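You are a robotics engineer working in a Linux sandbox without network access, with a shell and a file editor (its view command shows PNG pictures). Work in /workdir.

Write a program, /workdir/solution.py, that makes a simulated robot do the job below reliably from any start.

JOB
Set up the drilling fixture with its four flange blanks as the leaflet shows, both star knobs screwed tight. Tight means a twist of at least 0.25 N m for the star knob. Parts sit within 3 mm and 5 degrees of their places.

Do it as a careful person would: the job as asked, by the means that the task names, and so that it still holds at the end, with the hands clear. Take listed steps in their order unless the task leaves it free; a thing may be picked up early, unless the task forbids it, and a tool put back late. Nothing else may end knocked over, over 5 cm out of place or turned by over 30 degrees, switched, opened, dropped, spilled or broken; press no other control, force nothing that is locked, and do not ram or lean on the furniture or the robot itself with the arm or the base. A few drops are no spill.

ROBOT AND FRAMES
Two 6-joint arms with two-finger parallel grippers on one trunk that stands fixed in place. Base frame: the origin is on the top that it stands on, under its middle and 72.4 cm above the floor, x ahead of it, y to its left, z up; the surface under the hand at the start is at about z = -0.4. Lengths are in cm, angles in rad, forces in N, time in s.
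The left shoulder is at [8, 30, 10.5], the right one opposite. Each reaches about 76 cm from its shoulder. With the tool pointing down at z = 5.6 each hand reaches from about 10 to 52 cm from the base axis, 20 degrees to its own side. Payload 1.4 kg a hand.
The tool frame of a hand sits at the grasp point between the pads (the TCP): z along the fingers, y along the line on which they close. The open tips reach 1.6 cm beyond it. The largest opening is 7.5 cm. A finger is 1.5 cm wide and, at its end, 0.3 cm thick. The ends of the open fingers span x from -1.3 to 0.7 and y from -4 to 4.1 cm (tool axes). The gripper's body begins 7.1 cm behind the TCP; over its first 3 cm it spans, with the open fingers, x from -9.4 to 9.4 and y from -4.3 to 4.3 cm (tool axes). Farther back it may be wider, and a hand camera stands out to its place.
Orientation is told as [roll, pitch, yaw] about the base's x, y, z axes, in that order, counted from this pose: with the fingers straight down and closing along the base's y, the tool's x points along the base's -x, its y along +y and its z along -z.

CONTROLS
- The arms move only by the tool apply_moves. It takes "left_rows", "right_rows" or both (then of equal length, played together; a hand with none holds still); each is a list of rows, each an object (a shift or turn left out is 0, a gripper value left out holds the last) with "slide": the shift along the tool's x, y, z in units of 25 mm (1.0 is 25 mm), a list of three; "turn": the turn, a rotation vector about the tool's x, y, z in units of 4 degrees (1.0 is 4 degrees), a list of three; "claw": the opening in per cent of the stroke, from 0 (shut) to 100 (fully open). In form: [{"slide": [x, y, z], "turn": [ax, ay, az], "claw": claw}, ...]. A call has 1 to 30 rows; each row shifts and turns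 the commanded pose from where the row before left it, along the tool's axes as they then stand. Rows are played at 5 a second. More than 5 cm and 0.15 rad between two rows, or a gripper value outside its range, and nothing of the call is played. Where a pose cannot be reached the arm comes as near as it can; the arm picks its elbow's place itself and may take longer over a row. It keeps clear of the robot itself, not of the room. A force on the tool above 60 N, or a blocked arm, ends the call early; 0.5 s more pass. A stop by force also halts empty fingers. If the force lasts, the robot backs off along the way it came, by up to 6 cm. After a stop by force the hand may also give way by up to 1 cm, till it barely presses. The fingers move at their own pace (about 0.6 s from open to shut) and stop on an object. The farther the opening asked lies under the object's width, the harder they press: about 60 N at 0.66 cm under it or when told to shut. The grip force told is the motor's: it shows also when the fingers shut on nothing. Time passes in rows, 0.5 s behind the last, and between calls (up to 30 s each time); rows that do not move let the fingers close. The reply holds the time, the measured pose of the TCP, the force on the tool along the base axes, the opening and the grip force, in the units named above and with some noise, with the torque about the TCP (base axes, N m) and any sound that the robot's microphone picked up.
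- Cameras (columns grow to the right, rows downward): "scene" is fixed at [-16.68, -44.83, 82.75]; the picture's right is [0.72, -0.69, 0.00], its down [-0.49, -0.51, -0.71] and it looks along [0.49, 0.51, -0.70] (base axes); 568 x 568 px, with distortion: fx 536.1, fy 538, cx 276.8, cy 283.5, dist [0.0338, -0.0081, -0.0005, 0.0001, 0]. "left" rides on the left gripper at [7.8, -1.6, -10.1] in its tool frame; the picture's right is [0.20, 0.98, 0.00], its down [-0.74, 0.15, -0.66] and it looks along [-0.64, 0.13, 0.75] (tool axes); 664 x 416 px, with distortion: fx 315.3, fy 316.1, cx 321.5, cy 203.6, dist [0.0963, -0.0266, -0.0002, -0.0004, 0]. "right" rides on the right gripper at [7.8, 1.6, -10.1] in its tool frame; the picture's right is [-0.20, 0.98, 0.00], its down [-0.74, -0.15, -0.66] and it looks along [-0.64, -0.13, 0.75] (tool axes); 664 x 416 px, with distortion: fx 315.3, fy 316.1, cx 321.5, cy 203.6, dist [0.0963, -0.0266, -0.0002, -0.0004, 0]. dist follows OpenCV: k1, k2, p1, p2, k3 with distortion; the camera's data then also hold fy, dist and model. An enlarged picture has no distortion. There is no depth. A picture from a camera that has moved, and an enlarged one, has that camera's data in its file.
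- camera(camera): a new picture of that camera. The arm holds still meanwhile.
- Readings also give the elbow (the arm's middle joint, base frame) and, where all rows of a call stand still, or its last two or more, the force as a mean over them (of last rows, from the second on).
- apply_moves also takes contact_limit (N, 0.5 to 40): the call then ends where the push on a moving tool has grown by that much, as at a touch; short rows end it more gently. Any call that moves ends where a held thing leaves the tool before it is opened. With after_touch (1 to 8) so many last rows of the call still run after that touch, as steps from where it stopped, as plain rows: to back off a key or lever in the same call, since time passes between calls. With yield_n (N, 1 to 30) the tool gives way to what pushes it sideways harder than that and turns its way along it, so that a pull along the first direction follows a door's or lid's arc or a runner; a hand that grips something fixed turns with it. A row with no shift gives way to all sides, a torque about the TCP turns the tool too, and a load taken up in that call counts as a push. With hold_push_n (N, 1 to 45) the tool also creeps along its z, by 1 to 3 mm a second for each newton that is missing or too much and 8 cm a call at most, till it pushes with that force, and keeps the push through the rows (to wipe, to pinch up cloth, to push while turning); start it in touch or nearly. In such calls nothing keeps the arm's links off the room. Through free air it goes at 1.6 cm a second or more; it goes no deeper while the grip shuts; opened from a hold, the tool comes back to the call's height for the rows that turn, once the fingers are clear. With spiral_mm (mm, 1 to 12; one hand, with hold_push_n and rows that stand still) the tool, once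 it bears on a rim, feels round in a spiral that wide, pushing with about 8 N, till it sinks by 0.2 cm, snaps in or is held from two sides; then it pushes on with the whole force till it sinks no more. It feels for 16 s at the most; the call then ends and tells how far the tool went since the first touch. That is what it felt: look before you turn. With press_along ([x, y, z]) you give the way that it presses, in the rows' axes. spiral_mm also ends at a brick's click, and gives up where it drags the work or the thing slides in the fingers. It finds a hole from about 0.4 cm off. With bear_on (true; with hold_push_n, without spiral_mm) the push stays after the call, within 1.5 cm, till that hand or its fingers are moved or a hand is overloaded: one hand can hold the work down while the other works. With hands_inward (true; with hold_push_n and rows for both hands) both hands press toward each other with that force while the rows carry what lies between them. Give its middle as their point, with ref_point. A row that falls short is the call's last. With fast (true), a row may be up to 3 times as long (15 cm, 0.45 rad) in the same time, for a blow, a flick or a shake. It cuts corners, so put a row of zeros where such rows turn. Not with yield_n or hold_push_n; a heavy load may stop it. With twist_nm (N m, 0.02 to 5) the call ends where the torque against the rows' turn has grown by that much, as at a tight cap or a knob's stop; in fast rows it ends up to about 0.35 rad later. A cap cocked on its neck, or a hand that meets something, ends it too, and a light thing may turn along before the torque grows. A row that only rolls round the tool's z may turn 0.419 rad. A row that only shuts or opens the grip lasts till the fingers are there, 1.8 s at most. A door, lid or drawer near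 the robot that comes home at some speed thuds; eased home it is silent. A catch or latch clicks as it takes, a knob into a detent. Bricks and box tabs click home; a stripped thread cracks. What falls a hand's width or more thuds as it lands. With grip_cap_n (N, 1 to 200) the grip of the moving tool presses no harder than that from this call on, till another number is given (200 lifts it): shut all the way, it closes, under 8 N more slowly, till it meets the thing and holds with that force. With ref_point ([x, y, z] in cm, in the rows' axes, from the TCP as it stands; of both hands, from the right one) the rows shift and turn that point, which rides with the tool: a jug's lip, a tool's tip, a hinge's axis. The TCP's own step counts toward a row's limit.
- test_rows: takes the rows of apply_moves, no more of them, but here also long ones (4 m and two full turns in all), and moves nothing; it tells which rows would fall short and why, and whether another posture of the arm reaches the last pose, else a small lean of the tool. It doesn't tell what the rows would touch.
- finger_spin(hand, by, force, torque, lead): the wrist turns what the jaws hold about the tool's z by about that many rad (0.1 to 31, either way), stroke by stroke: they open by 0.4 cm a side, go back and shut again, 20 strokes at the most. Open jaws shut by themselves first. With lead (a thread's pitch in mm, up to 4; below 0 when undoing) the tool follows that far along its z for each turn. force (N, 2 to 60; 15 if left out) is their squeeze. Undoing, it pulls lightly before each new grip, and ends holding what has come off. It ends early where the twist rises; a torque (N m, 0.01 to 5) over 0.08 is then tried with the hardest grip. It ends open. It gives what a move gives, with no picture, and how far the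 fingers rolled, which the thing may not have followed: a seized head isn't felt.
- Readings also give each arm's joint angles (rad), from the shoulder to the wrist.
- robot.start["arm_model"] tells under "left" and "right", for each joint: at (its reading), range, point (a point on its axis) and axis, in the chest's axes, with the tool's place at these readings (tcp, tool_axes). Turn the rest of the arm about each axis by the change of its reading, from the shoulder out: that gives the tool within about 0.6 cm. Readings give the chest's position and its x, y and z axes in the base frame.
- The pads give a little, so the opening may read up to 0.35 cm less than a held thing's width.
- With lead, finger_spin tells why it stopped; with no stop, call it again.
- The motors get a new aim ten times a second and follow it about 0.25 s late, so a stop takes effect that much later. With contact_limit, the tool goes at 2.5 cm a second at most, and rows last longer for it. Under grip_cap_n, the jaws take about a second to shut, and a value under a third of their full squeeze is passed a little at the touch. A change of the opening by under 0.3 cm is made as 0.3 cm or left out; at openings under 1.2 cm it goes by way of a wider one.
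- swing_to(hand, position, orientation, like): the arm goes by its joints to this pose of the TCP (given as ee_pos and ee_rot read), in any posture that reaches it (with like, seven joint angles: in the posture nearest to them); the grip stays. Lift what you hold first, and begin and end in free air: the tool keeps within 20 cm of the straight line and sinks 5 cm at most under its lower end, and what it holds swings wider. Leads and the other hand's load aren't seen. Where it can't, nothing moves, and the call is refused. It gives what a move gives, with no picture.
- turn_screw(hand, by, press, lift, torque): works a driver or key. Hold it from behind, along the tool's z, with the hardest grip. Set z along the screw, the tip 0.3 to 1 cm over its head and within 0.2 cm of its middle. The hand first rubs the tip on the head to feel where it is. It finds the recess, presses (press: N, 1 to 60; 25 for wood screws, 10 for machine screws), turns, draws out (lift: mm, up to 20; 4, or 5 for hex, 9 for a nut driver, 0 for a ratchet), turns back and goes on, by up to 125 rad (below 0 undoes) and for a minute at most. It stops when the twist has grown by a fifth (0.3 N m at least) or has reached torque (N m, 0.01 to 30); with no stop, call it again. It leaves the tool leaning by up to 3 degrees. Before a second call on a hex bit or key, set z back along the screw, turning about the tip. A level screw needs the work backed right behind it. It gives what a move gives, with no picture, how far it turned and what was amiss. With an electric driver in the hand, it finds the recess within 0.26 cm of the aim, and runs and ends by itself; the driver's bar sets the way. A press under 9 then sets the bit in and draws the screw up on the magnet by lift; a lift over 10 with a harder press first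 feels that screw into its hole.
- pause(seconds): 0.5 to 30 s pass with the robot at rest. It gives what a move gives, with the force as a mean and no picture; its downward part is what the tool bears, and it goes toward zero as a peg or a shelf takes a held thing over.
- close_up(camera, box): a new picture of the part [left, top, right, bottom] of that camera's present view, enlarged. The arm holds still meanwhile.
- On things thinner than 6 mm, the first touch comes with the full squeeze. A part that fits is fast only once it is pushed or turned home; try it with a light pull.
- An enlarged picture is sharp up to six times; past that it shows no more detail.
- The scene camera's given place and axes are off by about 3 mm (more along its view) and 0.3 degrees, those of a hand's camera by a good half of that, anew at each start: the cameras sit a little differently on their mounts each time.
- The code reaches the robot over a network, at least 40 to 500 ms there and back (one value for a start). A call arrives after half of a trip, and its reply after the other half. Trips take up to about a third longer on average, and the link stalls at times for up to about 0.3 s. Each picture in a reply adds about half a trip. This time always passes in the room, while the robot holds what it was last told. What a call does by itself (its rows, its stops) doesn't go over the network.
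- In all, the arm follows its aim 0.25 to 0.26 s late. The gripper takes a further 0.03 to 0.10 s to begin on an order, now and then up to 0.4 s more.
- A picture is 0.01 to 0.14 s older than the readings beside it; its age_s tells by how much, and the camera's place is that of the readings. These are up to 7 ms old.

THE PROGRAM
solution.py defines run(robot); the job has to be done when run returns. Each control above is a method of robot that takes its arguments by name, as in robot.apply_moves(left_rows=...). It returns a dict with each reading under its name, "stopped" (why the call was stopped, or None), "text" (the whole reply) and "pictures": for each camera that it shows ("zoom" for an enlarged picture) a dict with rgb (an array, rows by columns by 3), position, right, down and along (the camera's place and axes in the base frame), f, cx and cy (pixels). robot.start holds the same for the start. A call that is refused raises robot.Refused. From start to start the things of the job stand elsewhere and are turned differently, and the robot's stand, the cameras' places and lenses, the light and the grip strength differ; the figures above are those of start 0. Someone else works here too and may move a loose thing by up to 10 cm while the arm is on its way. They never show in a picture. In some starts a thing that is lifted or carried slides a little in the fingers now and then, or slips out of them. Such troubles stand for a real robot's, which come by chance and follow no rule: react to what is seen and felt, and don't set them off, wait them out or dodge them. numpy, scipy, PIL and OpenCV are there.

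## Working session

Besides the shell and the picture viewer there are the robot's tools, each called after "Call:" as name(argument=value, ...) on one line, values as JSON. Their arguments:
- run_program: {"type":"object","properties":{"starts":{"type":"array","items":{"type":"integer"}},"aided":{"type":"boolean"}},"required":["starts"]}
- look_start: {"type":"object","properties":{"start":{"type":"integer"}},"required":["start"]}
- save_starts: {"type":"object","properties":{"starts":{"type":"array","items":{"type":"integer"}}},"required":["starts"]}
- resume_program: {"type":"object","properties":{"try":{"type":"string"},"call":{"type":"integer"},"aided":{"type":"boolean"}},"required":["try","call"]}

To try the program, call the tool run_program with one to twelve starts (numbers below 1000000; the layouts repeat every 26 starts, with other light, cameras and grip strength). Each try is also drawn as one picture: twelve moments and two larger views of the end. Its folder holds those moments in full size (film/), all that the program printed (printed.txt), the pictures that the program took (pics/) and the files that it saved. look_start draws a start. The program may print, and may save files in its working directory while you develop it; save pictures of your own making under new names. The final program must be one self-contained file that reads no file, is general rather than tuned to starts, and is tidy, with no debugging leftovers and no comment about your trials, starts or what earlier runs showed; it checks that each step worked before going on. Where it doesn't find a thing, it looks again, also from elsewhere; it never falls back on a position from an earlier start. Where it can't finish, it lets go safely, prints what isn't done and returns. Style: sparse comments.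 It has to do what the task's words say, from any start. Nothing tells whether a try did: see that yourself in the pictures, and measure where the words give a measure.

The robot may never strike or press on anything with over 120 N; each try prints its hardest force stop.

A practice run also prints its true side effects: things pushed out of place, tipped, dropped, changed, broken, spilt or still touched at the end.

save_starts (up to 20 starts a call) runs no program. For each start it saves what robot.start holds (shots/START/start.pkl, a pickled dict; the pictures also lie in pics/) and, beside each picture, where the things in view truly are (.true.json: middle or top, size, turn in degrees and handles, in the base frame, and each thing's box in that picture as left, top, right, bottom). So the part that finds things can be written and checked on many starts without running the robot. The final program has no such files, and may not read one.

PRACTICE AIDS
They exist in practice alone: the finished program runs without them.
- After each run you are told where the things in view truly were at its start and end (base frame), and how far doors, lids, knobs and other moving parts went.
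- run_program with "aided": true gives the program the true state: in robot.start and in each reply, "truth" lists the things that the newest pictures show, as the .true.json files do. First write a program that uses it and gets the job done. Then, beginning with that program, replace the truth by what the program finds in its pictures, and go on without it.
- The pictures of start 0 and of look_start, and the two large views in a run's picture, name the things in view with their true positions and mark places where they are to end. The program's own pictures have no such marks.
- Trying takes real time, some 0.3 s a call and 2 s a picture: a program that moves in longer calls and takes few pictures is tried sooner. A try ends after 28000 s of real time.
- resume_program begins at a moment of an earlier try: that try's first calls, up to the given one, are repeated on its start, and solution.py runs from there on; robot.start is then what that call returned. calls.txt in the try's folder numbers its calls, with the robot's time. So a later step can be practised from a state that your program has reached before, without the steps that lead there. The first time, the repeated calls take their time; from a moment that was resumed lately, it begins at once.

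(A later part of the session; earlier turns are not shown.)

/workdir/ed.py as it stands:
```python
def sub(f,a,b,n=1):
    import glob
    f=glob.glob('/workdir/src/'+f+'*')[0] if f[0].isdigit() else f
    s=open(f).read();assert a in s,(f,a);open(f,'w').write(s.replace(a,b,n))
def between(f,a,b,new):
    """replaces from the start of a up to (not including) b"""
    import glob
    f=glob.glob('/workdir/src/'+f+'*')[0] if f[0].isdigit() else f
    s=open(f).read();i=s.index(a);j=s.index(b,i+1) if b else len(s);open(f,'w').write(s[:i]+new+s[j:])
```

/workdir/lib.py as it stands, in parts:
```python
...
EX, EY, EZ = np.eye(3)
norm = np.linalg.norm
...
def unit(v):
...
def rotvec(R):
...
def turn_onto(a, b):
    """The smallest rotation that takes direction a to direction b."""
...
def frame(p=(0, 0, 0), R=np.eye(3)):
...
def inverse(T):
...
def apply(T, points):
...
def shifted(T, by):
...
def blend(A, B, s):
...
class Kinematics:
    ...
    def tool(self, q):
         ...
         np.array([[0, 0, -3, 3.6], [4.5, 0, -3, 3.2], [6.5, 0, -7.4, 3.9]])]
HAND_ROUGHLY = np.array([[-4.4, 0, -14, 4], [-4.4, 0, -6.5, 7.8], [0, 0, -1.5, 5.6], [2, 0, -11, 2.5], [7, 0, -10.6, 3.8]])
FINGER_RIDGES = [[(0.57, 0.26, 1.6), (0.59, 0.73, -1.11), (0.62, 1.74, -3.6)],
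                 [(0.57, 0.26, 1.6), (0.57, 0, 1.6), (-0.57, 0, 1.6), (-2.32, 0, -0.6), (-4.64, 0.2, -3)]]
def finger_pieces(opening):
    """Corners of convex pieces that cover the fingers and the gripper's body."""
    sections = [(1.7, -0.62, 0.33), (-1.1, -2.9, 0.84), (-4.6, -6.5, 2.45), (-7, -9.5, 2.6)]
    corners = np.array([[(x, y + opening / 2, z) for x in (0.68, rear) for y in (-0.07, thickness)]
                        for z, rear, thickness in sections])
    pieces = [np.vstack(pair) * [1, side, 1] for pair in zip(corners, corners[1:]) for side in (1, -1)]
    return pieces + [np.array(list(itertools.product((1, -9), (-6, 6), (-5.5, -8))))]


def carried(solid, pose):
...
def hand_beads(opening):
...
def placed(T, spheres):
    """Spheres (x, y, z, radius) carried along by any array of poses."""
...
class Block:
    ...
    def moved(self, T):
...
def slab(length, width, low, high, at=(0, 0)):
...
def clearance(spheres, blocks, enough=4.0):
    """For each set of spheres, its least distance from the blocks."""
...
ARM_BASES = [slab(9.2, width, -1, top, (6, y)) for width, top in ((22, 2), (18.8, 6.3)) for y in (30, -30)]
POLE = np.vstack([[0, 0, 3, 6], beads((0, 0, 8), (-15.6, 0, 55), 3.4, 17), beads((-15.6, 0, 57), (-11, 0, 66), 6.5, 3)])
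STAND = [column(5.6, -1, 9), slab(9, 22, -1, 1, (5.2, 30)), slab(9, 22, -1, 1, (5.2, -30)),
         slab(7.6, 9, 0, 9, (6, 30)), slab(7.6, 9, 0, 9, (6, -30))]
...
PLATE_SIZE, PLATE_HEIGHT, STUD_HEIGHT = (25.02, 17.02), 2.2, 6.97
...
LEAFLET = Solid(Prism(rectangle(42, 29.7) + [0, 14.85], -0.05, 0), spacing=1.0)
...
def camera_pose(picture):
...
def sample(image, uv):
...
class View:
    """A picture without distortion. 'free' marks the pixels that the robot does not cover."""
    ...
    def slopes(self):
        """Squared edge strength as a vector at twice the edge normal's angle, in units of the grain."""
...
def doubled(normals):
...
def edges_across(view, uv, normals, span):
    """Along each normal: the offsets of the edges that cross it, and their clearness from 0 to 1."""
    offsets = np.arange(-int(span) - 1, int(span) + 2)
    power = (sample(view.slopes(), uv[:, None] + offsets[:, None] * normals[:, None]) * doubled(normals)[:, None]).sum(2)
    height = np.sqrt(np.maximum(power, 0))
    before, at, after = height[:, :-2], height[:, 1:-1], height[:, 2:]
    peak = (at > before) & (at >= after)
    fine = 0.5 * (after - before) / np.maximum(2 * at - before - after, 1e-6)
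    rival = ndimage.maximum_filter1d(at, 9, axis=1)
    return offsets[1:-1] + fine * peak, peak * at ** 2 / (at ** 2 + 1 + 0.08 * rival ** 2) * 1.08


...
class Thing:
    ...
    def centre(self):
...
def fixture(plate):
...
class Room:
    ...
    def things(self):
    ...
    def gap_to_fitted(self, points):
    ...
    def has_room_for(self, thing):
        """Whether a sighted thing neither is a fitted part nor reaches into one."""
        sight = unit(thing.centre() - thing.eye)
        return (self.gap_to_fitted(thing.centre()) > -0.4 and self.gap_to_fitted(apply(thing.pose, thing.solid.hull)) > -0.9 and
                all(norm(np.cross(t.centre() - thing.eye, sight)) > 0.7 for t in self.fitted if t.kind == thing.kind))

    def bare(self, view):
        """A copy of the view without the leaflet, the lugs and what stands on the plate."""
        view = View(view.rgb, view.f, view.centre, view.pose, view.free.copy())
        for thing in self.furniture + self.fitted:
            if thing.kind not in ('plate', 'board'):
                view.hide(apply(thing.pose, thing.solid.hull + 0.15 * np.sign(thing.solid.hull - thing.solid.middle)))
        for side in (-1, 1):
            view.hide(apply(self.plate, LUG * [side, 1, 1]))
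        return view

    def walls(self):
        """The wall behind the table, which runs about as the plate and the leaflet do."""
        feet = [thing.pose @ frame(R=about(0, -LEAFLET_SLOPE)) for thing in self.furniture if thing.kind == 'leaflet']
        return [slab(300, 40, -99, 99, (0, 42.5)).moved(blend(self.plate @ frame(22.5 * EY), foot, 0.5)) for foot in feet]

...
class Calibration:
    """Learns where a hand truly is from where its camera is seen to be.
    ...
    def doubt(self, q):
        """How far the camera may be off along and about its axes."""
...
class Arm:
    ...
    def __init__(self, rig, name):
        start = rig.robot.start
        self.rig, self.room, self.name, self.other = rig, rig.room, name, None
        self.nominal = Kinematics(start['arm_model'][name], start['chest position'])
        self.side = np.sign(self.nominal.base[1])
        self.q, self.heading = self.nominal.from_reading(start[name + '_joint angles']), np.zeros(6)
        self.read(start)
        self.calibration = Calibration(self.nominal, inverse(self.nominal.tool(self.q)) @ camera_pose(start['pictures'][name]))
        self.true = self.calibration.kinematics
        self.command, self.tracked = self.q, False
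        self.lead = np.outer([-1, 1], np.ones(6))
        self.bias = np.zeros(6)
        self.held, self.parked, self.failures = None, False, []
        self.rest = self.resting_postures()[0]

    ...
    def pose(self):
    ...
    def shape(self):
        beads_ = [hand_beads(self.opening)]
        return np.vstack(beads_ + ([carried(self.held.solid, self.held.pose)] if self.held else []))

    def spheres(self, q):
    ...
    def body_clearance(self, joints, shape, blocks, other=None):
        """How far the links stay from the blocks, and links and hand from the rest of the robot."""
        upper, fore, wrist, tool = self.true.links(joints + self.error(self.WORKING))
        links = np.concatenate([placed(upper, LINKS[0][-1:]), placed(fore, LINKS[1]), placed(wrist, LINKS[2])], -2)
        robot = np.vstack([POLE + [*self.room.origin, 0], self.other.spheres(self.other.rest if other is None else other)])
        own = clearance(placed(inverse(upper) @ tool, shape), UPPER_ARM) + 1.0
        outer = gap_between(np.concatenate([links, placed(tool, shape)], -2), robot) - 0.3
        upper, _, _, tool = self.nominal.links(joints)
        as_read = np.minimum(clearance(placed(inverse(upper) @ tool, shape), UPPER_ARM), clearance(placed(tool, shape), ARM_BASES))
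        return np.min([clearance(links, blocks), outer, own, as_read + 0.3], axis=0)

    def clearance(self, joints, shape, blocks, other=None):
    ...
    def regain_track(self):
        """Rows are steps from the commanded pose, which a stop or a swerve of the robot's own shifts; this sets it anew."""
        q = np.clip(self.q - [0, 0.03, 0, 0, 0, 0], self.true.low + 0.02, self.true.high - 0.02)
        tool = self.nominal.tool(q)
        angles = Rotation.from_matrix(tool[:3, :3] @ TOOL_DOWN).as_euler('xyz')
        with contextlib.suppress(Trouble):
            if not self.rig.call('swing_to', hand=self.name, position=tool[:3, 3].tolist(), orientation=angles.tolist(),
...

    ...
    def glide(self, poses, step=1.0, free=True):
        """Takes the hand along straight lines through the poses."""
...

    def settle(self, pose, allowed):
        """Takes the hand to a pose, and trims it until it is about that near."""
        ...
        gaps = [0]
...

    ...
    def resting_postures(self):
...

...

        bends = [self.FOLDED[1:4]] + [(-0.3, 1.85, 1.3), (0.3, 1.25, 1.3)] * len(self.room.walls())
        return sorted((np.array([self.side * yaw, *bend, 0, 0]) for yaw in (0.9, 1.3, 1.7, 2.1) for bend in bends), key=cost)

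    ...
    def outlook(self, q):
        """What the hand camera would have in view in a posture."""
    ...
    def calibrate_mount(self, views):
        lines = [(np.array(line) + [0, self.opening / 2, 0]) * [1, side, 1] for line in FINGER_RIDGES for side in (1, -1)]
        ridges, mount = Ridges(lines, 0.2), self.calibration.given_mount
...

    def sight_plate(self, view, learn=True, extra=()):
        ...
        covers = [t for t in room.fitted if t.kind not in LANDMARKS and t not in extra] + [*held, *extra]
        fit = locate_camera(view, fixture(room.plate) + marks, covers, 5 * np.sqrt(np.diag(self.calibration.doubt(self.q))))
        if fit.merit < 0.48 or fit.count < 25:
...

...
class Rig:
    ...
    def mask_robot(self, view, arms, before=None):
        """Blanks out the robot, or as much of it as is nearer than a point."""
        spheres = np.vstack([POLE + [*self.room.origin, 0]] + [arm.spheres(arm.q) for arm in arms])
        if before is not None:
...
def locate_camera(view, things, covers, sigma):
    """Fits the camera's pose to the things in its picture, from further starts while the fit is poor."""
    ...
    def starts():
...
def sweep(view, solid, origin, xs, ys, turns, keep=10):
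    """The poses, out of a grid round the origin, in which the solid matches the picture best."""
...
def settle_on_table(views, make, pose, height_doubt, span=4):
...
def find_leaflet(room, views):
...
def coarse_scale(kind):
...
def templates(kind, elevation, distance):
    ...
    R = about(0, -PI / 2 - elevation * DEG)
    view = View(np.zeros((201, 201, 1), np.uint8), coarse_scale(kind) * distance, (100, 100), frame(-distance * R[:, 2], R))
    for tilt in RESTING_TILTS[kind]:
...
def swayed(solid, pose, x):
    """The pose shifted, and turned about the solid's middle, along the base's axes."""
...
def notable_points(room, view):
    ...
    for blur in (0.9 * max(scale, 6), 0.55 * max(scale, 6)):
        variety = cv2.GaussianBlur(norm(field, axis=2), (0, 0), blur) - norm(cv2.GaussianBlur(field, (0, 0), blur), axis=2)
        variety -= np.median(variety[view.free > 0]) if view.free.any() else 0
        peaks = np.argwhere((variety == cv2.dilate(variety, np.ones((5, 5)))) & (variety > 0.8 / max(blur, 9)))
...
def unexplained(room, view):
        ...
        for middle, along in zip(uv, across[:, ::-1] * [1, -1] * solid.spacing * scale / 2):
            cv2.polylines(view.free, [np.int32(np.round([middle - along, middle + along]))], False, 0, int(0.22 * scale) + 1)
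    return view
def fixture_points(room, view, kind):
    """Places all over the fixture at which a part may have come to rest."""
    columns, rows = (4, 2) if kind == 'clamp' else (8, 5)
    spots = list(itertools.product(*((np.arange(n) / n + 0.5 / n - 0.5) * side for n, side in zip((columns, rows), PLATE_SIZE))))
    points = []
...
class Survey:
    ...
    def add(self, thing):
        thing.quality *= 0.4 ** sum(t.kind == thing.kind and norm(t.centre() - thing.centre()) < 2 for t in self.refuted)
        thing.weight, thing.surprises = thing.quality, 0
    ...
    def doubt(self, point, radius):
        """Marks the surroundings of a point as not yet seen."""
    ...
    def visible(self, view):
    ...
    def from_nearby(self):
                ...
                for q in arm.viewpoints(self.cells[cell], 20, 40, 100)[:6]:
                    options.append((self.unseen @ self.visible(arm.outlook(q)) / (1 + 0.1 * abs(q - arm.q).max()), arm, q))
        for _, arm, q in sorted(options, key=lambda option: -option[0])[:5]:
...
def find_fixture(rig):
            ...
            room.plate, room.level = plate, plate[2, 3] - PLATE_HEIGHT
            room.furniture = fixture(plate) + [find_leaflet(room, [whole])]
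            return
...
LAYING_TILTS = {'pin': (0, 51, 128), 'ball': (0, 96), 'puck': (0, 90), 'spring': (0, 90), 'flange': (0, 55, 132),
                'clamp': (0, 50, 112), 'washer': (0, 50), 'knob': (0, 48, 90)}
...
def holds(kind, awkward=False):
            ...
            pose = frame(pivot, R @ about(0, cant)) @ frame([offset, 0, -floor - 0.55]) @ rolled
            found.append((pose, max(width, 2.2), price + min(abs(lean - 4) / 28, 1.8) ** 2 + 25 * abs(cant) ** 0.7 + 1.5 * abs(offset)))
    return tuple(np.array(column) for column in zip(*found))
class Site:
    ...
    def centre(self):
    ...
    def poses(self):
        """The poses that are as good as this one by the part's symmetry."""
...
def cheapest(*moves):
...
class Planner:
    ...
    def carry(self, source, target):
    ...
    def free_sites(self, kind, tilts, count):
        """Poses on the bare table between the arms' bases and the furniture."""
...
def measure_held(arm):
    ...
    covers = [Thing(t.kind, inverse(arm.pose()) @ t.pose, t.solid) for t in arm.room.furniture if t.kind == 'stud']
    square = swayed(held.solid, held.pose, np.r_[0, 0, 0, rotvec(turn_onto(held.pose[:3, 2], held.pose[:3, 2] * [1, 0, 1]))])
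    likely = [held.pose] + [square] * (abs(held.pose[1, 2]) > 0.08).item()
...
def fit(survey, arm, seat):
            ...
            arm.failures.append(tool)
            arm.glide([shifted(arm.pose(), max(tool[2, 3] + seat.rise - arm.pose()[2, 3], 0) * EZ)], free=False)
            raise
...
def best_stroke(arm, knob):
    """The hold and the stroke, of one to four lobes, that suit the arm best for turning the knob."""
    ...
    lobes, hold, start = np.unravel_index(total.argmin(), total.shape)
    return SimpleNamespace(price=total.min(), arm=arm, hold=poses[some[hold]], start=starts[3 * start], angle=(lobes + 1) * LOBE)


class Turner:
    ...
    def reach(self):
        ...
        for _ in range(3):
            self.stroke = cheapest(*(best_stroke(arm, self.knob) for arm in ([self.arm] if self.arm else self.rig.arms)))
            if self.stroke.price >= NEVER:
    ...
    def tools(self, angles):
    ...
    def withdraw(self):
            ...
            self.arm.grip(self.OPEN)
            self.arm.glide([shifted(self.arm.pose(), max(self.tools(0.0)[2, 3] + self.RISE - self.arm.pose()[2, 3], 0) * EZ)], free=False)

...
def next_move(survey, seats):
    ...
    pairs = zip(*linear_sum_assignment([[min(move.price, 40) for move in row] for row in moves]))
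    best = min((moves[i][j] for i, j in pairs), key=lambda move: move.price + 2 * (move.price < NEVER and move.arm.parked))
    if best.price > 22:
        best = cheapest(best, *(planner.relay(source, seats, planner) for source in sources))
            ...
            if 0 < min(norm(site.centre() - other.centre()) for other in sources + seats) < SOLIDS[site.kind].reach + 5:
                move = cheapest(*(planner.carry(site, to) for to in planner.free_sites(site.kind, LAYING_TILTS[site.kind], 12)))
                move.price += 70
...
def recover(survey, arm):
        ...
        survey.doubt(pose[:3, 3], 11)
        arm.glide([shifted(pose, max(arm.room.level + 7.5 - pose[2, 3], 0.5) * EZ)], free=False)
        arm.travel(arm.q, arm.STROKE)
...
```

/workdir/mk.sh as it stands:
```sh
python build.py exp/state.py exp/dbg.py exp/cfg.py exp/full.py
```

```bash
cd /workdir && cat src/58_route.py src/65_find.py src/55_calib.py
```

```text
class Router:
    """Finds a way by the joints that keeps clear of everything, by more the farther it is from its ends."""
    LEVERS = np.array([22, 22, 16, 10, 8, 6])

    def __init__(self, arm, goal, shape):
        self.arm, self.shape, self.blocks = arm, shape, arm.room.blocks()
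        self.ends = np.array([arm.q, goal])
        self.tips = arm.true.tool(self.ends)[:, :3, 3]
        self.allowed = arm.clearance(self.ends, shape, self.blocks, arm.other.q) - 0.1
        self.is_free = functools.lru_cache(None)(self.check)

    def check(self, a, b, margin):
        joints = np.linspace(a, b, int(abs(np.subtract(a, b)) @ self.LEVERS) + 3)[1:]
        away = np.maximum(cdist(self.arm.true.tool(joints)[:, :3, 3], self.tips) - 2, 0)
        needed = np.minimum((self.allowed + 0.09 * margin * away).min(1), margin)
        return (self.arm.clearance(joints, self.shape, self.blocks, self.arm.other.q) >= needed).all()

    def passable(self, way, margin):
        return all(self.is_free(a, b, margin) for a, b in zip(way, way[1:]))

    def posture(self, q):
        return tuple(np.clip(q, np.maximum(self.arm.true.low + 0.03, [-9, -9, 0.55, -9, -9, -9]), self.arm.true.high - 0.03))

    def retreats(self, q):
        true = self.arm.true
        lifted, room = true.solve(shifted(true.tool(q), np.outer([2, 5], EZ)))
        raised = [q + [0, -up, fold, 0, 0, 0] for up, fold in
                  ((0.06, 0), (0.12, 0), (0.25, 0), (0.4, 0), (0.1, -0.3), (0.45, 0.3), (0.8, 0.6))]
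        tucked = [[q[0], -0.1, 1.4, 1.3, 0, q[5]], [q[0], *self.arm.FOLDED[1:]]]
        return [[tuple(q)]] + [[tuple(q), self.posture(r)] for r in [*lifted[room > 0.03], *raised, *tucked]]

    def ways(self):
        """Ways to try and their margins: plain ones first, then those that two growing trees offer."""
        trees, rng = [self.retreats(q) for q in self.ends], self.arm.rig.random
        plain = sorted((a + b[::-1] for a, b in itertools.product(*trees)), key=lambda way: abs(np.diff(way, axis=0)).max(1).sum())
        yield from ((way, margin) for margin in (2.0, 1.2) for way in plain)
        trees = [[way for way in tree if self.passable(way, 1.0)] for tree in trees]

        def closest(tree, q):
            return min(tree, key=lambda way: abs(np.subtract(way[-1], q)) @ self.LEVERS)

        for tree in trees * 300:
            aim = rng.uniform([min(self.ends[:, 0]) - 0.4, -0.6, 0.9, 0.2, -0.8, -1.9], [max(self.ends[:, 0]) + 0.4, 0.9, 2.4, 1.5, 0.8, 1.9])
            aim[2] -= aim[1]
            way = closest(tree, aim)
            node = self.posture(way[-1] + (aim - way[-1]) * rng.uniform(0.2, 0.9) ** 2)
            if self.is_free(way[-1], node, 1.0):
                tree.append(way + [node])
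                yield closest(trees[0], node) + closest(trees[1], node)[::-1], 1.0

    def waypoints(self):
        for way, margin in self.ways():
            if self.passable(way, margin):
                path = [way[0]]
                for node, after in zip(way[1:], way[2:]):
                    if not self.is_free(path[-1], after, margin):
                        path.append(node)
                return np.array(path[1:] + [way[-1]])
        raise Trouble('no free way for the %s arm' % self.arm.name)


# ---------------------------------------------------------------- finding the furniture

def turned_onto(view, things):
    """The camera's pose, turned so that the edges of the things fall on those in the picture."""
    wide = View(np.zeros((1200, 1200, 1), np.uint8), view.f, (600, 600), view.pose)
    found = [(pose, outline(wide, solid, pose, others)) for _, _, solid, pose, others in staged(wide, view.pose, things)]
    points = np.vstack([apply(inverse(view.pose) @ pose, edges[0]) for pose, edges in found]).astype(np.float32)
    normals = doubled(np.vstack([edges[2] for _, edges in found])).astype(np.float32)
    field, best = view.edge_field(3), []
    for roll in np.arange(-9, 9.1, 1.5):
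        turns = Rotation.from_rotvec(np.array(list(itertools.product(*[np.arange(-9, 9.1, 0.9)] * 2, [roll]))) * DEG)
        scores = (sample(field, view.pixels(points @ turns.as_matrix())) * normals).sum((1, 2))
        best.append((scores.max(), turns[int(scores.argmax())].as_matrix()))
    return view.pose @ frame(R=max(best, key=lambda pair: pair[0])[1])


def locate_camera(view, things, covers, sigma):
    """Fits the camera's pose to the things in its picture, from further starts while the fit is poor."""
    def fitted(start, span, least=0.0):
        fit = fit_edges(lambda x: staged(view, nudged(start, x), things, covers),
                        np.maximum(sigma, least * np.repeat([1, 0.04], 3)), span * view.f)
        fit.camera = nudged(start, fit.x)
        fit.merit = fit.score * fit.count / (fit.count + 5) - 0.04 * norm(difference(view.pose, fit.camera) / sigma)
        return fit

    def starts():
        yield view.pose, 0.04
        yield turned_onto(view, things), 0.025
        for shift in np.vstack([np.zeros(3), np.eye(3), -np.eye(3)]) * 1.5:
            sight = things[0].pose[:3, 3] - best.camera[:3, 3]
            yield frame(best.camera[:3, 3] + shift, turn_onto(sight, sight - shift) @ best.camera[:3, :3]), 0.04

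    best = fitted(view.pose, 0.015)
    for start, span in itertools.takewhile(lambda _: best.merit < (0.66 if len(things) < 4 else 0.57), starts()):
        best = max(best, fitted(start, span, 1.0), key=lambda fit: fit.merit + 0.03 * (fit is best))
    return best


def sweep(view, solid, origin, xs, ys, turns, keep=10):
    """The poses, out of a grid round the origin, in which the solid matches the picture best."""
    field, found = view.edge_field(1.6), []
    bands = np.array_split(ys, int(np.ptp(ys) / 25) + 1)
    for R, band in itertools.product(turns, bands):
        spots = apply(origin, [(x, y, 0) for x in xs for y in band])
        pose = frame(spots.mean(0), origin[:3, :3] @ R)
        points, along = solid.edges(apply(inverse(pose), view.pose[:3, 3]))
        points, along = (v[::len(points) // 70 + 1] @ pose[:3, :3].T for v in (points, along))
        tangents = view.project(pose[:3, 3] + points + 0.01 * along) - view.project(pose[:3, 3] + points)
        uv = view.pixels(np.float32(apply(inverse(view.pose), spots))[:, None] + np.float32(points @ view.pose[:3, :3]))
        scores = -sample(field, uv).reshape(len(spots), -1) @ doubled(unit(tangents)).ravel()
        scores /= view.shows(uv).sum(1) + 0.4 * len(points)
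        found.append((scores.max(), frame(spots[scores.argmax()], pose[:3, :3])))
    return [pose for _, pose in sorted(found, key=lambda pair: -pair[0])[:keep]]


def slid(pose, x):
    """The pose shifted by the first three values and turned about the vertical by the fourth."""
    return frame(pose[:3, 3] + x[:3], about(2, x[3]) @ pose[:3, :3])


def settle_on_table(views, make, pose, height_doubt, span=4):
    fit = fit_edges(lambda x: [item for view in views for item in staged(view, view.pose, make(slid(pose, x)))],
                    [1, 1, height_doubt, 0.06], span)
    return fit, slid(pose, fit.x)


def find_plate(rig, whole):
    guesses = sweep(whole, PLATE, frame([0, 0, rig.room.level + PLATE_HEIGHT]), np.arange(20, 52, 0.7), np.arange(-44, 44, 0.7),
                    about(2, np.arange(-180, 0, 4) * DEG))
    tried = [settle_on_table([whole], fixture, pose, 0.6) for pose in guesses]
    for _, pose in sorted(tried, key=lambda pair: -pair[0].score * pair[0].count / (pair[0].count + 100))[:3]:
        fit, pose = settle_on_table([rig.overlook(pose[:3, 3], 17)], fixture, pose, 1.0, 6)
        if fit.score > 0.5 and fit.count > 120:
            return pose
    return None


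def find_leaflet(room, views):
    origin = room.plate @ frame([0, 0, -PLATE_HEIGHT])
    guesses = sweep(views[0], LEAFLET, origin, np.arange(-22, 22, 0.8), np.arange(13, 36, 0.7),
                    about(2, np.arange(-30, 31, 2.5) * DEG) @ about(0, LEAFLET_SLOPE))
    tried = [settle_on_table(views, lambda at: [Thing('leaflet', at, LEAFLET)], pose, 0.1) for pose in guesses]
    fit, pose = max(tried, key=lambda pair: pair[0].score * pair[0].count / (pair[0].count + 60))
    return Thing('leaflet', pose, LEAFLET)


def find_board(room, view, solid, side):
    origin = room.plate @ frame([28 * side, 7, -PLATE_HEIGHT])
    guesses = sweep(view.facing(origin[:3, 3], 26, 6), solid, origin, np.arange(-9, 9, 0.6), np.arange(-12, 12, 0.6),
                    about(2, np.arange(-45, 46, 5) * DEG), 4)
    tried = [settle_on_table([view], lambda at: [Thing('board', at, solid)], pose, 0.1, 7) for pose in guesses]
    fit, pose = max(tried, key=lambda pair: pair[0].weakest * pair[0].count / (pair[0].count + 40))
    return fit.weakest * fit.count / (fit.count + 20), Thing('board', pose, solid)


# ---------------------------------------------------------------- arms

class Calibration:
    """Learns where a hand truly is from where its camera is seen to be.

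    The values are a shift of the base, a shift and turn of the camera on its mount and,
    for each joint, an offset, a yield to weight and a play that follows weight or motion.
    """
    SIGMA = np.r_[[1.2, 0.8, 0.7], [0.15] * 3, [0.003] * 3,
                  np.array([1, 1, 2, 3, 3, 3, 0.01, 0.1, 0.3, 0.4, 0.4, 0.1,
                            0.01, 0.1, 0.1, 0.2, 0.3, 0.3, 0.1, 0.05, 0.05, 0.1, 0.3, 0.6]) * DEG]
    SCATTER = np.diag([0.06] * 3 + [0.003] * 3) ** 2

    def __init__(self, kinematics, mount):
        self.nominal, self.given_mount = kinematics, mount
        self.kinematics, self.mount = copy.copy(kinematics), mount
        self.values, self.expected = np.zeros(33), np.zeros(33)
        self.prior = np.diag(self.SIGMA ** -2.0)
        self.information = self.prior
        self.sightings = []

    def causes(self, q, heading):
        torques = self.nominal.weight_torques(q)
        return np.array([np.ones(6), torques, np.tanh(torques / 0.05), heading])

    def error(self, causes):
        return (causes * self.values[9:].reshape(4, 6)).sum(0)

    def predict(self, q, causes):
        """The camera's pose, and how it changes with the values."""
        q = q + self.error(causes)
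        camera = self.kinematics.tool(q) @ self.mount
        into = np.kron(np.eye(2), camera[:3, :3].T)
        by_joint = into @ self.kinematics.jacobian(q, camera[:3, 3])
        return camera, np.hstack([into[:, :3], np.eye(6)] + [by_joint * cause for cause in causes])

    def add_mount(self, fit):
        self.prior[3:9, 3:9] = np.linalg.inv(fit.spread)
        self.expected[3:9] = fit.x
        self.update()

    def add(self, q, heading, camera, spread):
        self.sightings.append((q, self.causes(q, heading), camera, np.linalg.inv(spread + self.SCATTER)))
        for robust in [False] * (2 if len(self.sightings) < 8 else 0) + [True]:
            self.update(robust)

    def update(self, robust=True):
        self.information, pull = self.prior.copy(), self.prior @ (self.expected - self.values)
        for q, causes, seen, weight in self.sightings:
            camera, J = self.predict(q, causes)
            off = difference(camera, seen)
            weighted = J.T @ weight / (1 + robust * off @ weight @ off / 25)
            self.information += weighted @ J
            pull += weighted @ off
        self.values = self.values + np.linalg.solve(self.information, pull)
        self.kinematics.base = self.nominal.base + self.values[:3]
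        self.mount = nudged(self.given_mount, self.values[3:9])

    def doubt(self, q):
        """How far the camera may be off along and about its axes."""
        J = self.predict(q, self.causes(q, np.zeros(6)))[1]
        return J @ np.linalg.solve(self.information, J.T) + self.SCATTER
```

```bash
cd /workdir && cp -r src /tmp/src_before_tidy && python - <<'EOF'
from ed import *
sub('25',"[0, 0, -1.5, 5.6], [2, 0, -11, 2.5],","[0, 0, -1.5, 5.6],\n                         [2, 0, -11, 2.5],")
sub('40',"""    power = (sample(view.slopes(), uv[:, None] + offsets[:, None] * normals[:, None]) * doubled(normals)[:, None]).sum(2)
    height = np.sqrt(np.maximum(power, 0))""","""    slopes = sample(view.slopes(), uv[:, None] + offsets[:, None] * normals[:, None])
    height = np.sqrt(np.maximum((slopes * doubled(normals)[:, None]).sum(2), 0))""")
between('50',"        sight = unit(thing.centre() - thing.eye)\n","\n    def bare","""        sight, hull = unit(thing.centre() - thing.eye), apply(thing.pose, thing.solid.hull)
        return (self.gap_to_fitted(thing.centre()) > -0.4 and self.gap_to_fitted(hull) > -0.9 and
                all(norm(np.cross(t.centre() - thing.eye, sight)) > 0.7 for t in self.fitted if t.kind == thing.kind))
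""")
between('50',"        return [slab(300, 40",None,"""        wall = slab(300, 40, -99, 99, (0, 42.5))
        return [wall.moved(blend(self.plate @ frame(22.5 * EY), foot, 0.5)) for foot in feet]

    def blocks(self, without=()):
        table = slab(400, 400, self.level - 50, self.level + self.unknown_height)
        return ([table] + [block.moved(frame(self.origin)) for block in STAND] + self.walls() +
                [block for thing in self.things() if thing not in without for block in thing.blocks()])
""")
sub('58',"""        return tuple(np.clip(q, np.maximum(self.arm.true.low + 0.03, [-9, -9, 0.55, -9, -9, -9]), self.arm.true.high - 0.03))""",
"""        low = np.maximum(self.arm.true.low + 0.03, [-9, -9, 0.55, -9, -9, -9])
        return tuple(np.clip(q, low, self.arm.true.high - 0.03))""")
sub('58',"itertools.product(*trees)), key","itertools.product(*trees)),\n                       key")
sub('58',"0.2, -0.8, -1.9], [max","0.2, -0.8, -1.9],\n                              [max")
sub('60',"""        self.calibration = Calibration(self.nominal, inverse(self.nominal.tool(self.q)) @ camera_pose(start['pictures'][name]))""",
"""        mount = inverse(self.nominal.tool(self.q)) @ camera_pose(start['pictures'][name])
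        self.calibration = Calibration(self.nominal, mount)""")
sub('60',"""        robot = np.vstack([POLE + [*self.room.origin, 0], self.other.spheres(self.other.rest if other is None else other)])""",
"""        robot = np.vstack([self.room.pole(), self.other.spheres(self.other.rest if other is None else other)])""")
sub('60',"np.vstack([POLE + [*self.room.origin, 0]] +","np.vstack([self.room.pole()] +")
sub('50',"    def walls(self):","    def pole(self):\n        return POLE + [*self.origin, 0]\n\n    def walls(self):")
sub('60',"UPPER_ARM), clearance(placed(tool, shape), ARM_BASES))","UPPER_ARM),\n                             clearance(placed(tool, shape), ARM_BASES))")
sub('60','"""Rows are steps from the commanded pose, which a stop or a swerve of the robot\'s own shifts; this sets it anew."""',
 '"""Rows are steps from the commanded pose, which a stop or a swerve can shift; this sets it anew."""')
sub('60',"""        return sorted((np.array([self.side * yaw, *bend, 0, 0]) for yaw in (0.9, 1.3, 1.7, 2.1) for bend in bends), key=cost)""",
"""        postures = [np.array([self.side * yaw, *bend, 0, 0]) for yaw in (0.9, 1.3, 1.7, 2.1) for bend in bends]
        return sorted(postures, key=cost)""")
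sub('60',"* [1, side, 1] for line in FINGER_RIDGES","* [1, side, 1]\n                 for line in FINGER_RIDGES")
sub('60',"""        fit = locate_camera(view, fixture(room.plate) + marks, covers, 5 * np.sqrt(np.diag(self.calibration.doubt(self.q))))""",
"""        sigma = 5 * np.sqrt(np.diag(self.calibration.doubt(self.q)))
        fit = locate_camera(view, fixture(room.plate) + marks, covers, sigma)""")
sub('60',"""        beads_ = [hand_beads(self.opening)]
        return np.vstack(beads_ + ([carried(self.held.solid, self.held.pose)] if self.held else []))""",
"""        load = [carried(self.held.solid, self.held.pose)] if self.held else []
        return np.vstack([hand_beads(self.opening), *load])""")
sub('65',"pose, others)) for _, _, solid","pose, others))\n             for _, _, solid")
sub('65',"np.arange(20, 52, 0.7), np.arange(-44, 44, 0.7),\n                    about","np.arange(20, 52, 0.7),\n                    np.arange(-44, 44, 0.7), about")
sub('65',"def find_leaflet(room, views):","def find_leaflet(room, view):")
sub('65',"sweep(views[0], LEAFLET","sweep(view, LEAFLET")
sub('65',"settle_on_table(views, lambda at: [Thing('leaflet'","settle_on_table([view], lambda at: [Thing('leaflet'")
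sub('65',"    fit, pose = max(tried, key=lambda pair: pair[0].score * pair[0].count / (pair[0].count + 60))","    _, pose = max(tried, key=lambda pair: pair[0].score * pair[0].count / (pair[0].count + 60))")
sub('75',"find_leaflet(room, [whole])","find_leaflet(room, whole)")
sub('70',"""    view = View(np.zeros((201, 201, 1), np.uint8), coarse_scale(kind) * distance, (100, 100), frame(-distance * R[:, 2], R))""",
"""    camera = frame(-distance * R[:, 2], R)
    view = View(np.zeros((201, 201, 1), np.uint8), coarse_scale(kind) * distance, (100, 100), camera)""")
sub('70',"""        variety = cv2.GaussianBlur(norm(field, axis=2), (0, 0), blur) - norm(cv2.GaussianBlur(field, (0, 0), blur), axis=2)""",
"""        variety = cv2.GaussianBlur(norm(field, axis=2), (0, 0), blur)
        variety -= norm(cv2.GaussianBlur(field, (0, 0), blur), axis=2)""")
sub('70',"""            cv2.polylines(view.free, [np.int32(np.round([middle - along, middle + along]))], False, 0, int(0.22 * scale) + 1)""",
"""            ends = np.int32(np.round([middle - along, middle + along]))
            cv2.polylines(view.free, [ends], False, 0, int(0.22 * scale) + 1)""")
sub('70',"""    columns, rows = (4, 2) if kind == 'clamp' else (8, 5)
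    spots = list(itertools.product(*((np.arange(n) / n + 0.5 / n - 0.5) * side for n, side in zip((columns, rows), PLATE_SIZE))))""",
"""    counts = (4, 2) if kind == 'clamp' else (8, 5)
    spots = list(itertools.product(*(((np.arange(n) + 0.5) / n - 0.5) * side for n, side in zip(counts, PLATE_SIZE))))""")
sub('70',"column_","pile",9)
sub('80',"spot_","place",9)
sub('75',"""        thing.quality *= 0.4 ** sum(t.kind == thing.kind and norm(t.centre() - thing.centre()) < 2 for t in self.refuted)""",
"""        refuted = sum(t.kind == thing.kind and norm(t.centre() - thing.centre()) < 2 for t in self.refuted)
        thing.quality *= 0.4 ** refuted""")
sub('75',"""                    options.append((self.unseen @ self.visible(arm.outlook(q)) / (1 + 0.1 * abs(q - arm.q).max()), arm, q))""",
"""                    gain = self.unseen @ self.visible(arm.outlook(q))
                    options.append((gain / (1 + 0.1 * abs(q - arm.q).max()), arm, q))""")
sub('80',"""            found.append((pose, max(width, 2.2), price + min(abs(lean - 4) / 28, 1.8) ** 2 + 25 * abs(cant) ** 0.7 + 1.5 * abs(offset)))""",
"""            extra = min(abs(lean - 4) / 28, 1.8) ** 2 + 25 * abs(cant) ** 0.7 + 1.5 * abs(offset)
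            found.append((pose, max(width, 2.2), price + extra))""")
sub('85',"""    square = swayed(held.solid, held.pose, np.r_[0, 0, 0, rotvec(turn_onto(held.pose[:3, 2], held.pose[:3, 2] * [1, 0, 1]))])""",
"""    axis = held.pose[:3, 2]
    square = swayed(held.solid, held.pose, np.r_[0, 0, 0, rotvec(turn_onto(axis, axis * [1, 0, 1]))])""")
sub('87',"hold=poses[some[hold]], start=starts[3 * start], angle","hold=poses[some[hold]], start=starts[3 * start],\n                           angle")
sub('87',"""            self.stroke = cheapest(*(best_stroke(arm, self.knob) for arm in ([self.arm] if self.arm else self.rig.arms)))""",
"""            arms = [self.arm] if self.arm else self.rig.arms
            self.stroke = cheapest(*(best_stroke(arm, self.knob) for arm in arms))""")
sub('87',"""            self.arm.glide([shifted(self.arm.pose(), max(self.tools(0.0)[2, 3] + self.RISE - self.arm.pose()[2, 3], 0) * EZ)], free=False)""",
"""            self.arm.rise_to(self.tools(0.0)[2, 3] + self.RISE)""")
sub('85',"""arm.glide([shifted(arm.pose(), max(tool[2, 3] + seat.rise - arm.pose()[2, 3], 0) * EZ)], free=False)""","arm.rise_to(tool[2, 3] + seat.rise)")
sub('90',"""arm.glide([shifted(pose, max(arm.room.level + 7.5 - pose[2, 3], 0.5) * EZ)], free=False)""","arm.rise_to(max(arm.room.level + 7.5, pose[2, 3] + 0.5))")
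sub('60',"    def settle(self","""    def rise_to(self, height):
        self.glide([shifted(self.pose(), max(height - self.pose()[2, 3], 0) * EZ)], free=False)

    def settle(self""")
sub('90',"""    best = min((moves[i][j] for i, j in pairs), key""","""    best = min((moves[i][j] for i, j in pairs),\n               key""")
sub('90',"""                move = cheapest(*(planner.carry(site, to) for to in planner.free_sites(site.kind, LAYING_TILTS[site.kind], 12)))""",
"""                targets = planner.free_sites(site.kind, LAYING_TILTS[site.kind], 12)
                move = cheapest(*(planner.carry(site, target) for target in targets))""")
EOF
./mk.sh; python lint.py v; cat t_plan.py
```

```text
once ['run']
attr never read set()
edges unused {'eye'}
from dev import *
# dry run of the planner over the whole job
for f in sys.argv[1:]:
    rig,s=offline(f);room=rig.room;out=[];t0=time.process_time()
    for kind,ats,*r in STEPS:
        seats=[globals().get('Thread' if kind=='knob' else '',Seat)(room.plate,kind,at,*r) for at in ats]
        for _ in range(len(seats)+5):
            if not seats: break
            try: m=next_move(s,seats)
            except Trouble as e: out.append('FAIL '+kind);break
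            t=m.source.thing;m.arm.parked=False;m.arm.other.parked=True
            tl=lambda p:angle_between(p[:3,2],EZ)/DEG
            out.append('%s%s:%s%.0f'%(t.kind[:2],'T%.0f'%tl(t.pose) if tl(t.pose)>17 else '',m.arm.name[0],m.price))
            if m.target in seats: seats.remove(m.target);s.forget(t);room.fitted.append(Thing(kind,m.target.pose));s.choose()
            else: t.pose=m.target.pose;out[-1]+='>T%.0f'%tl(t.pose)
    print(f.split('/')[1],' '.join(out),'cpu %.0f'%(time.process_time()-t0))
```

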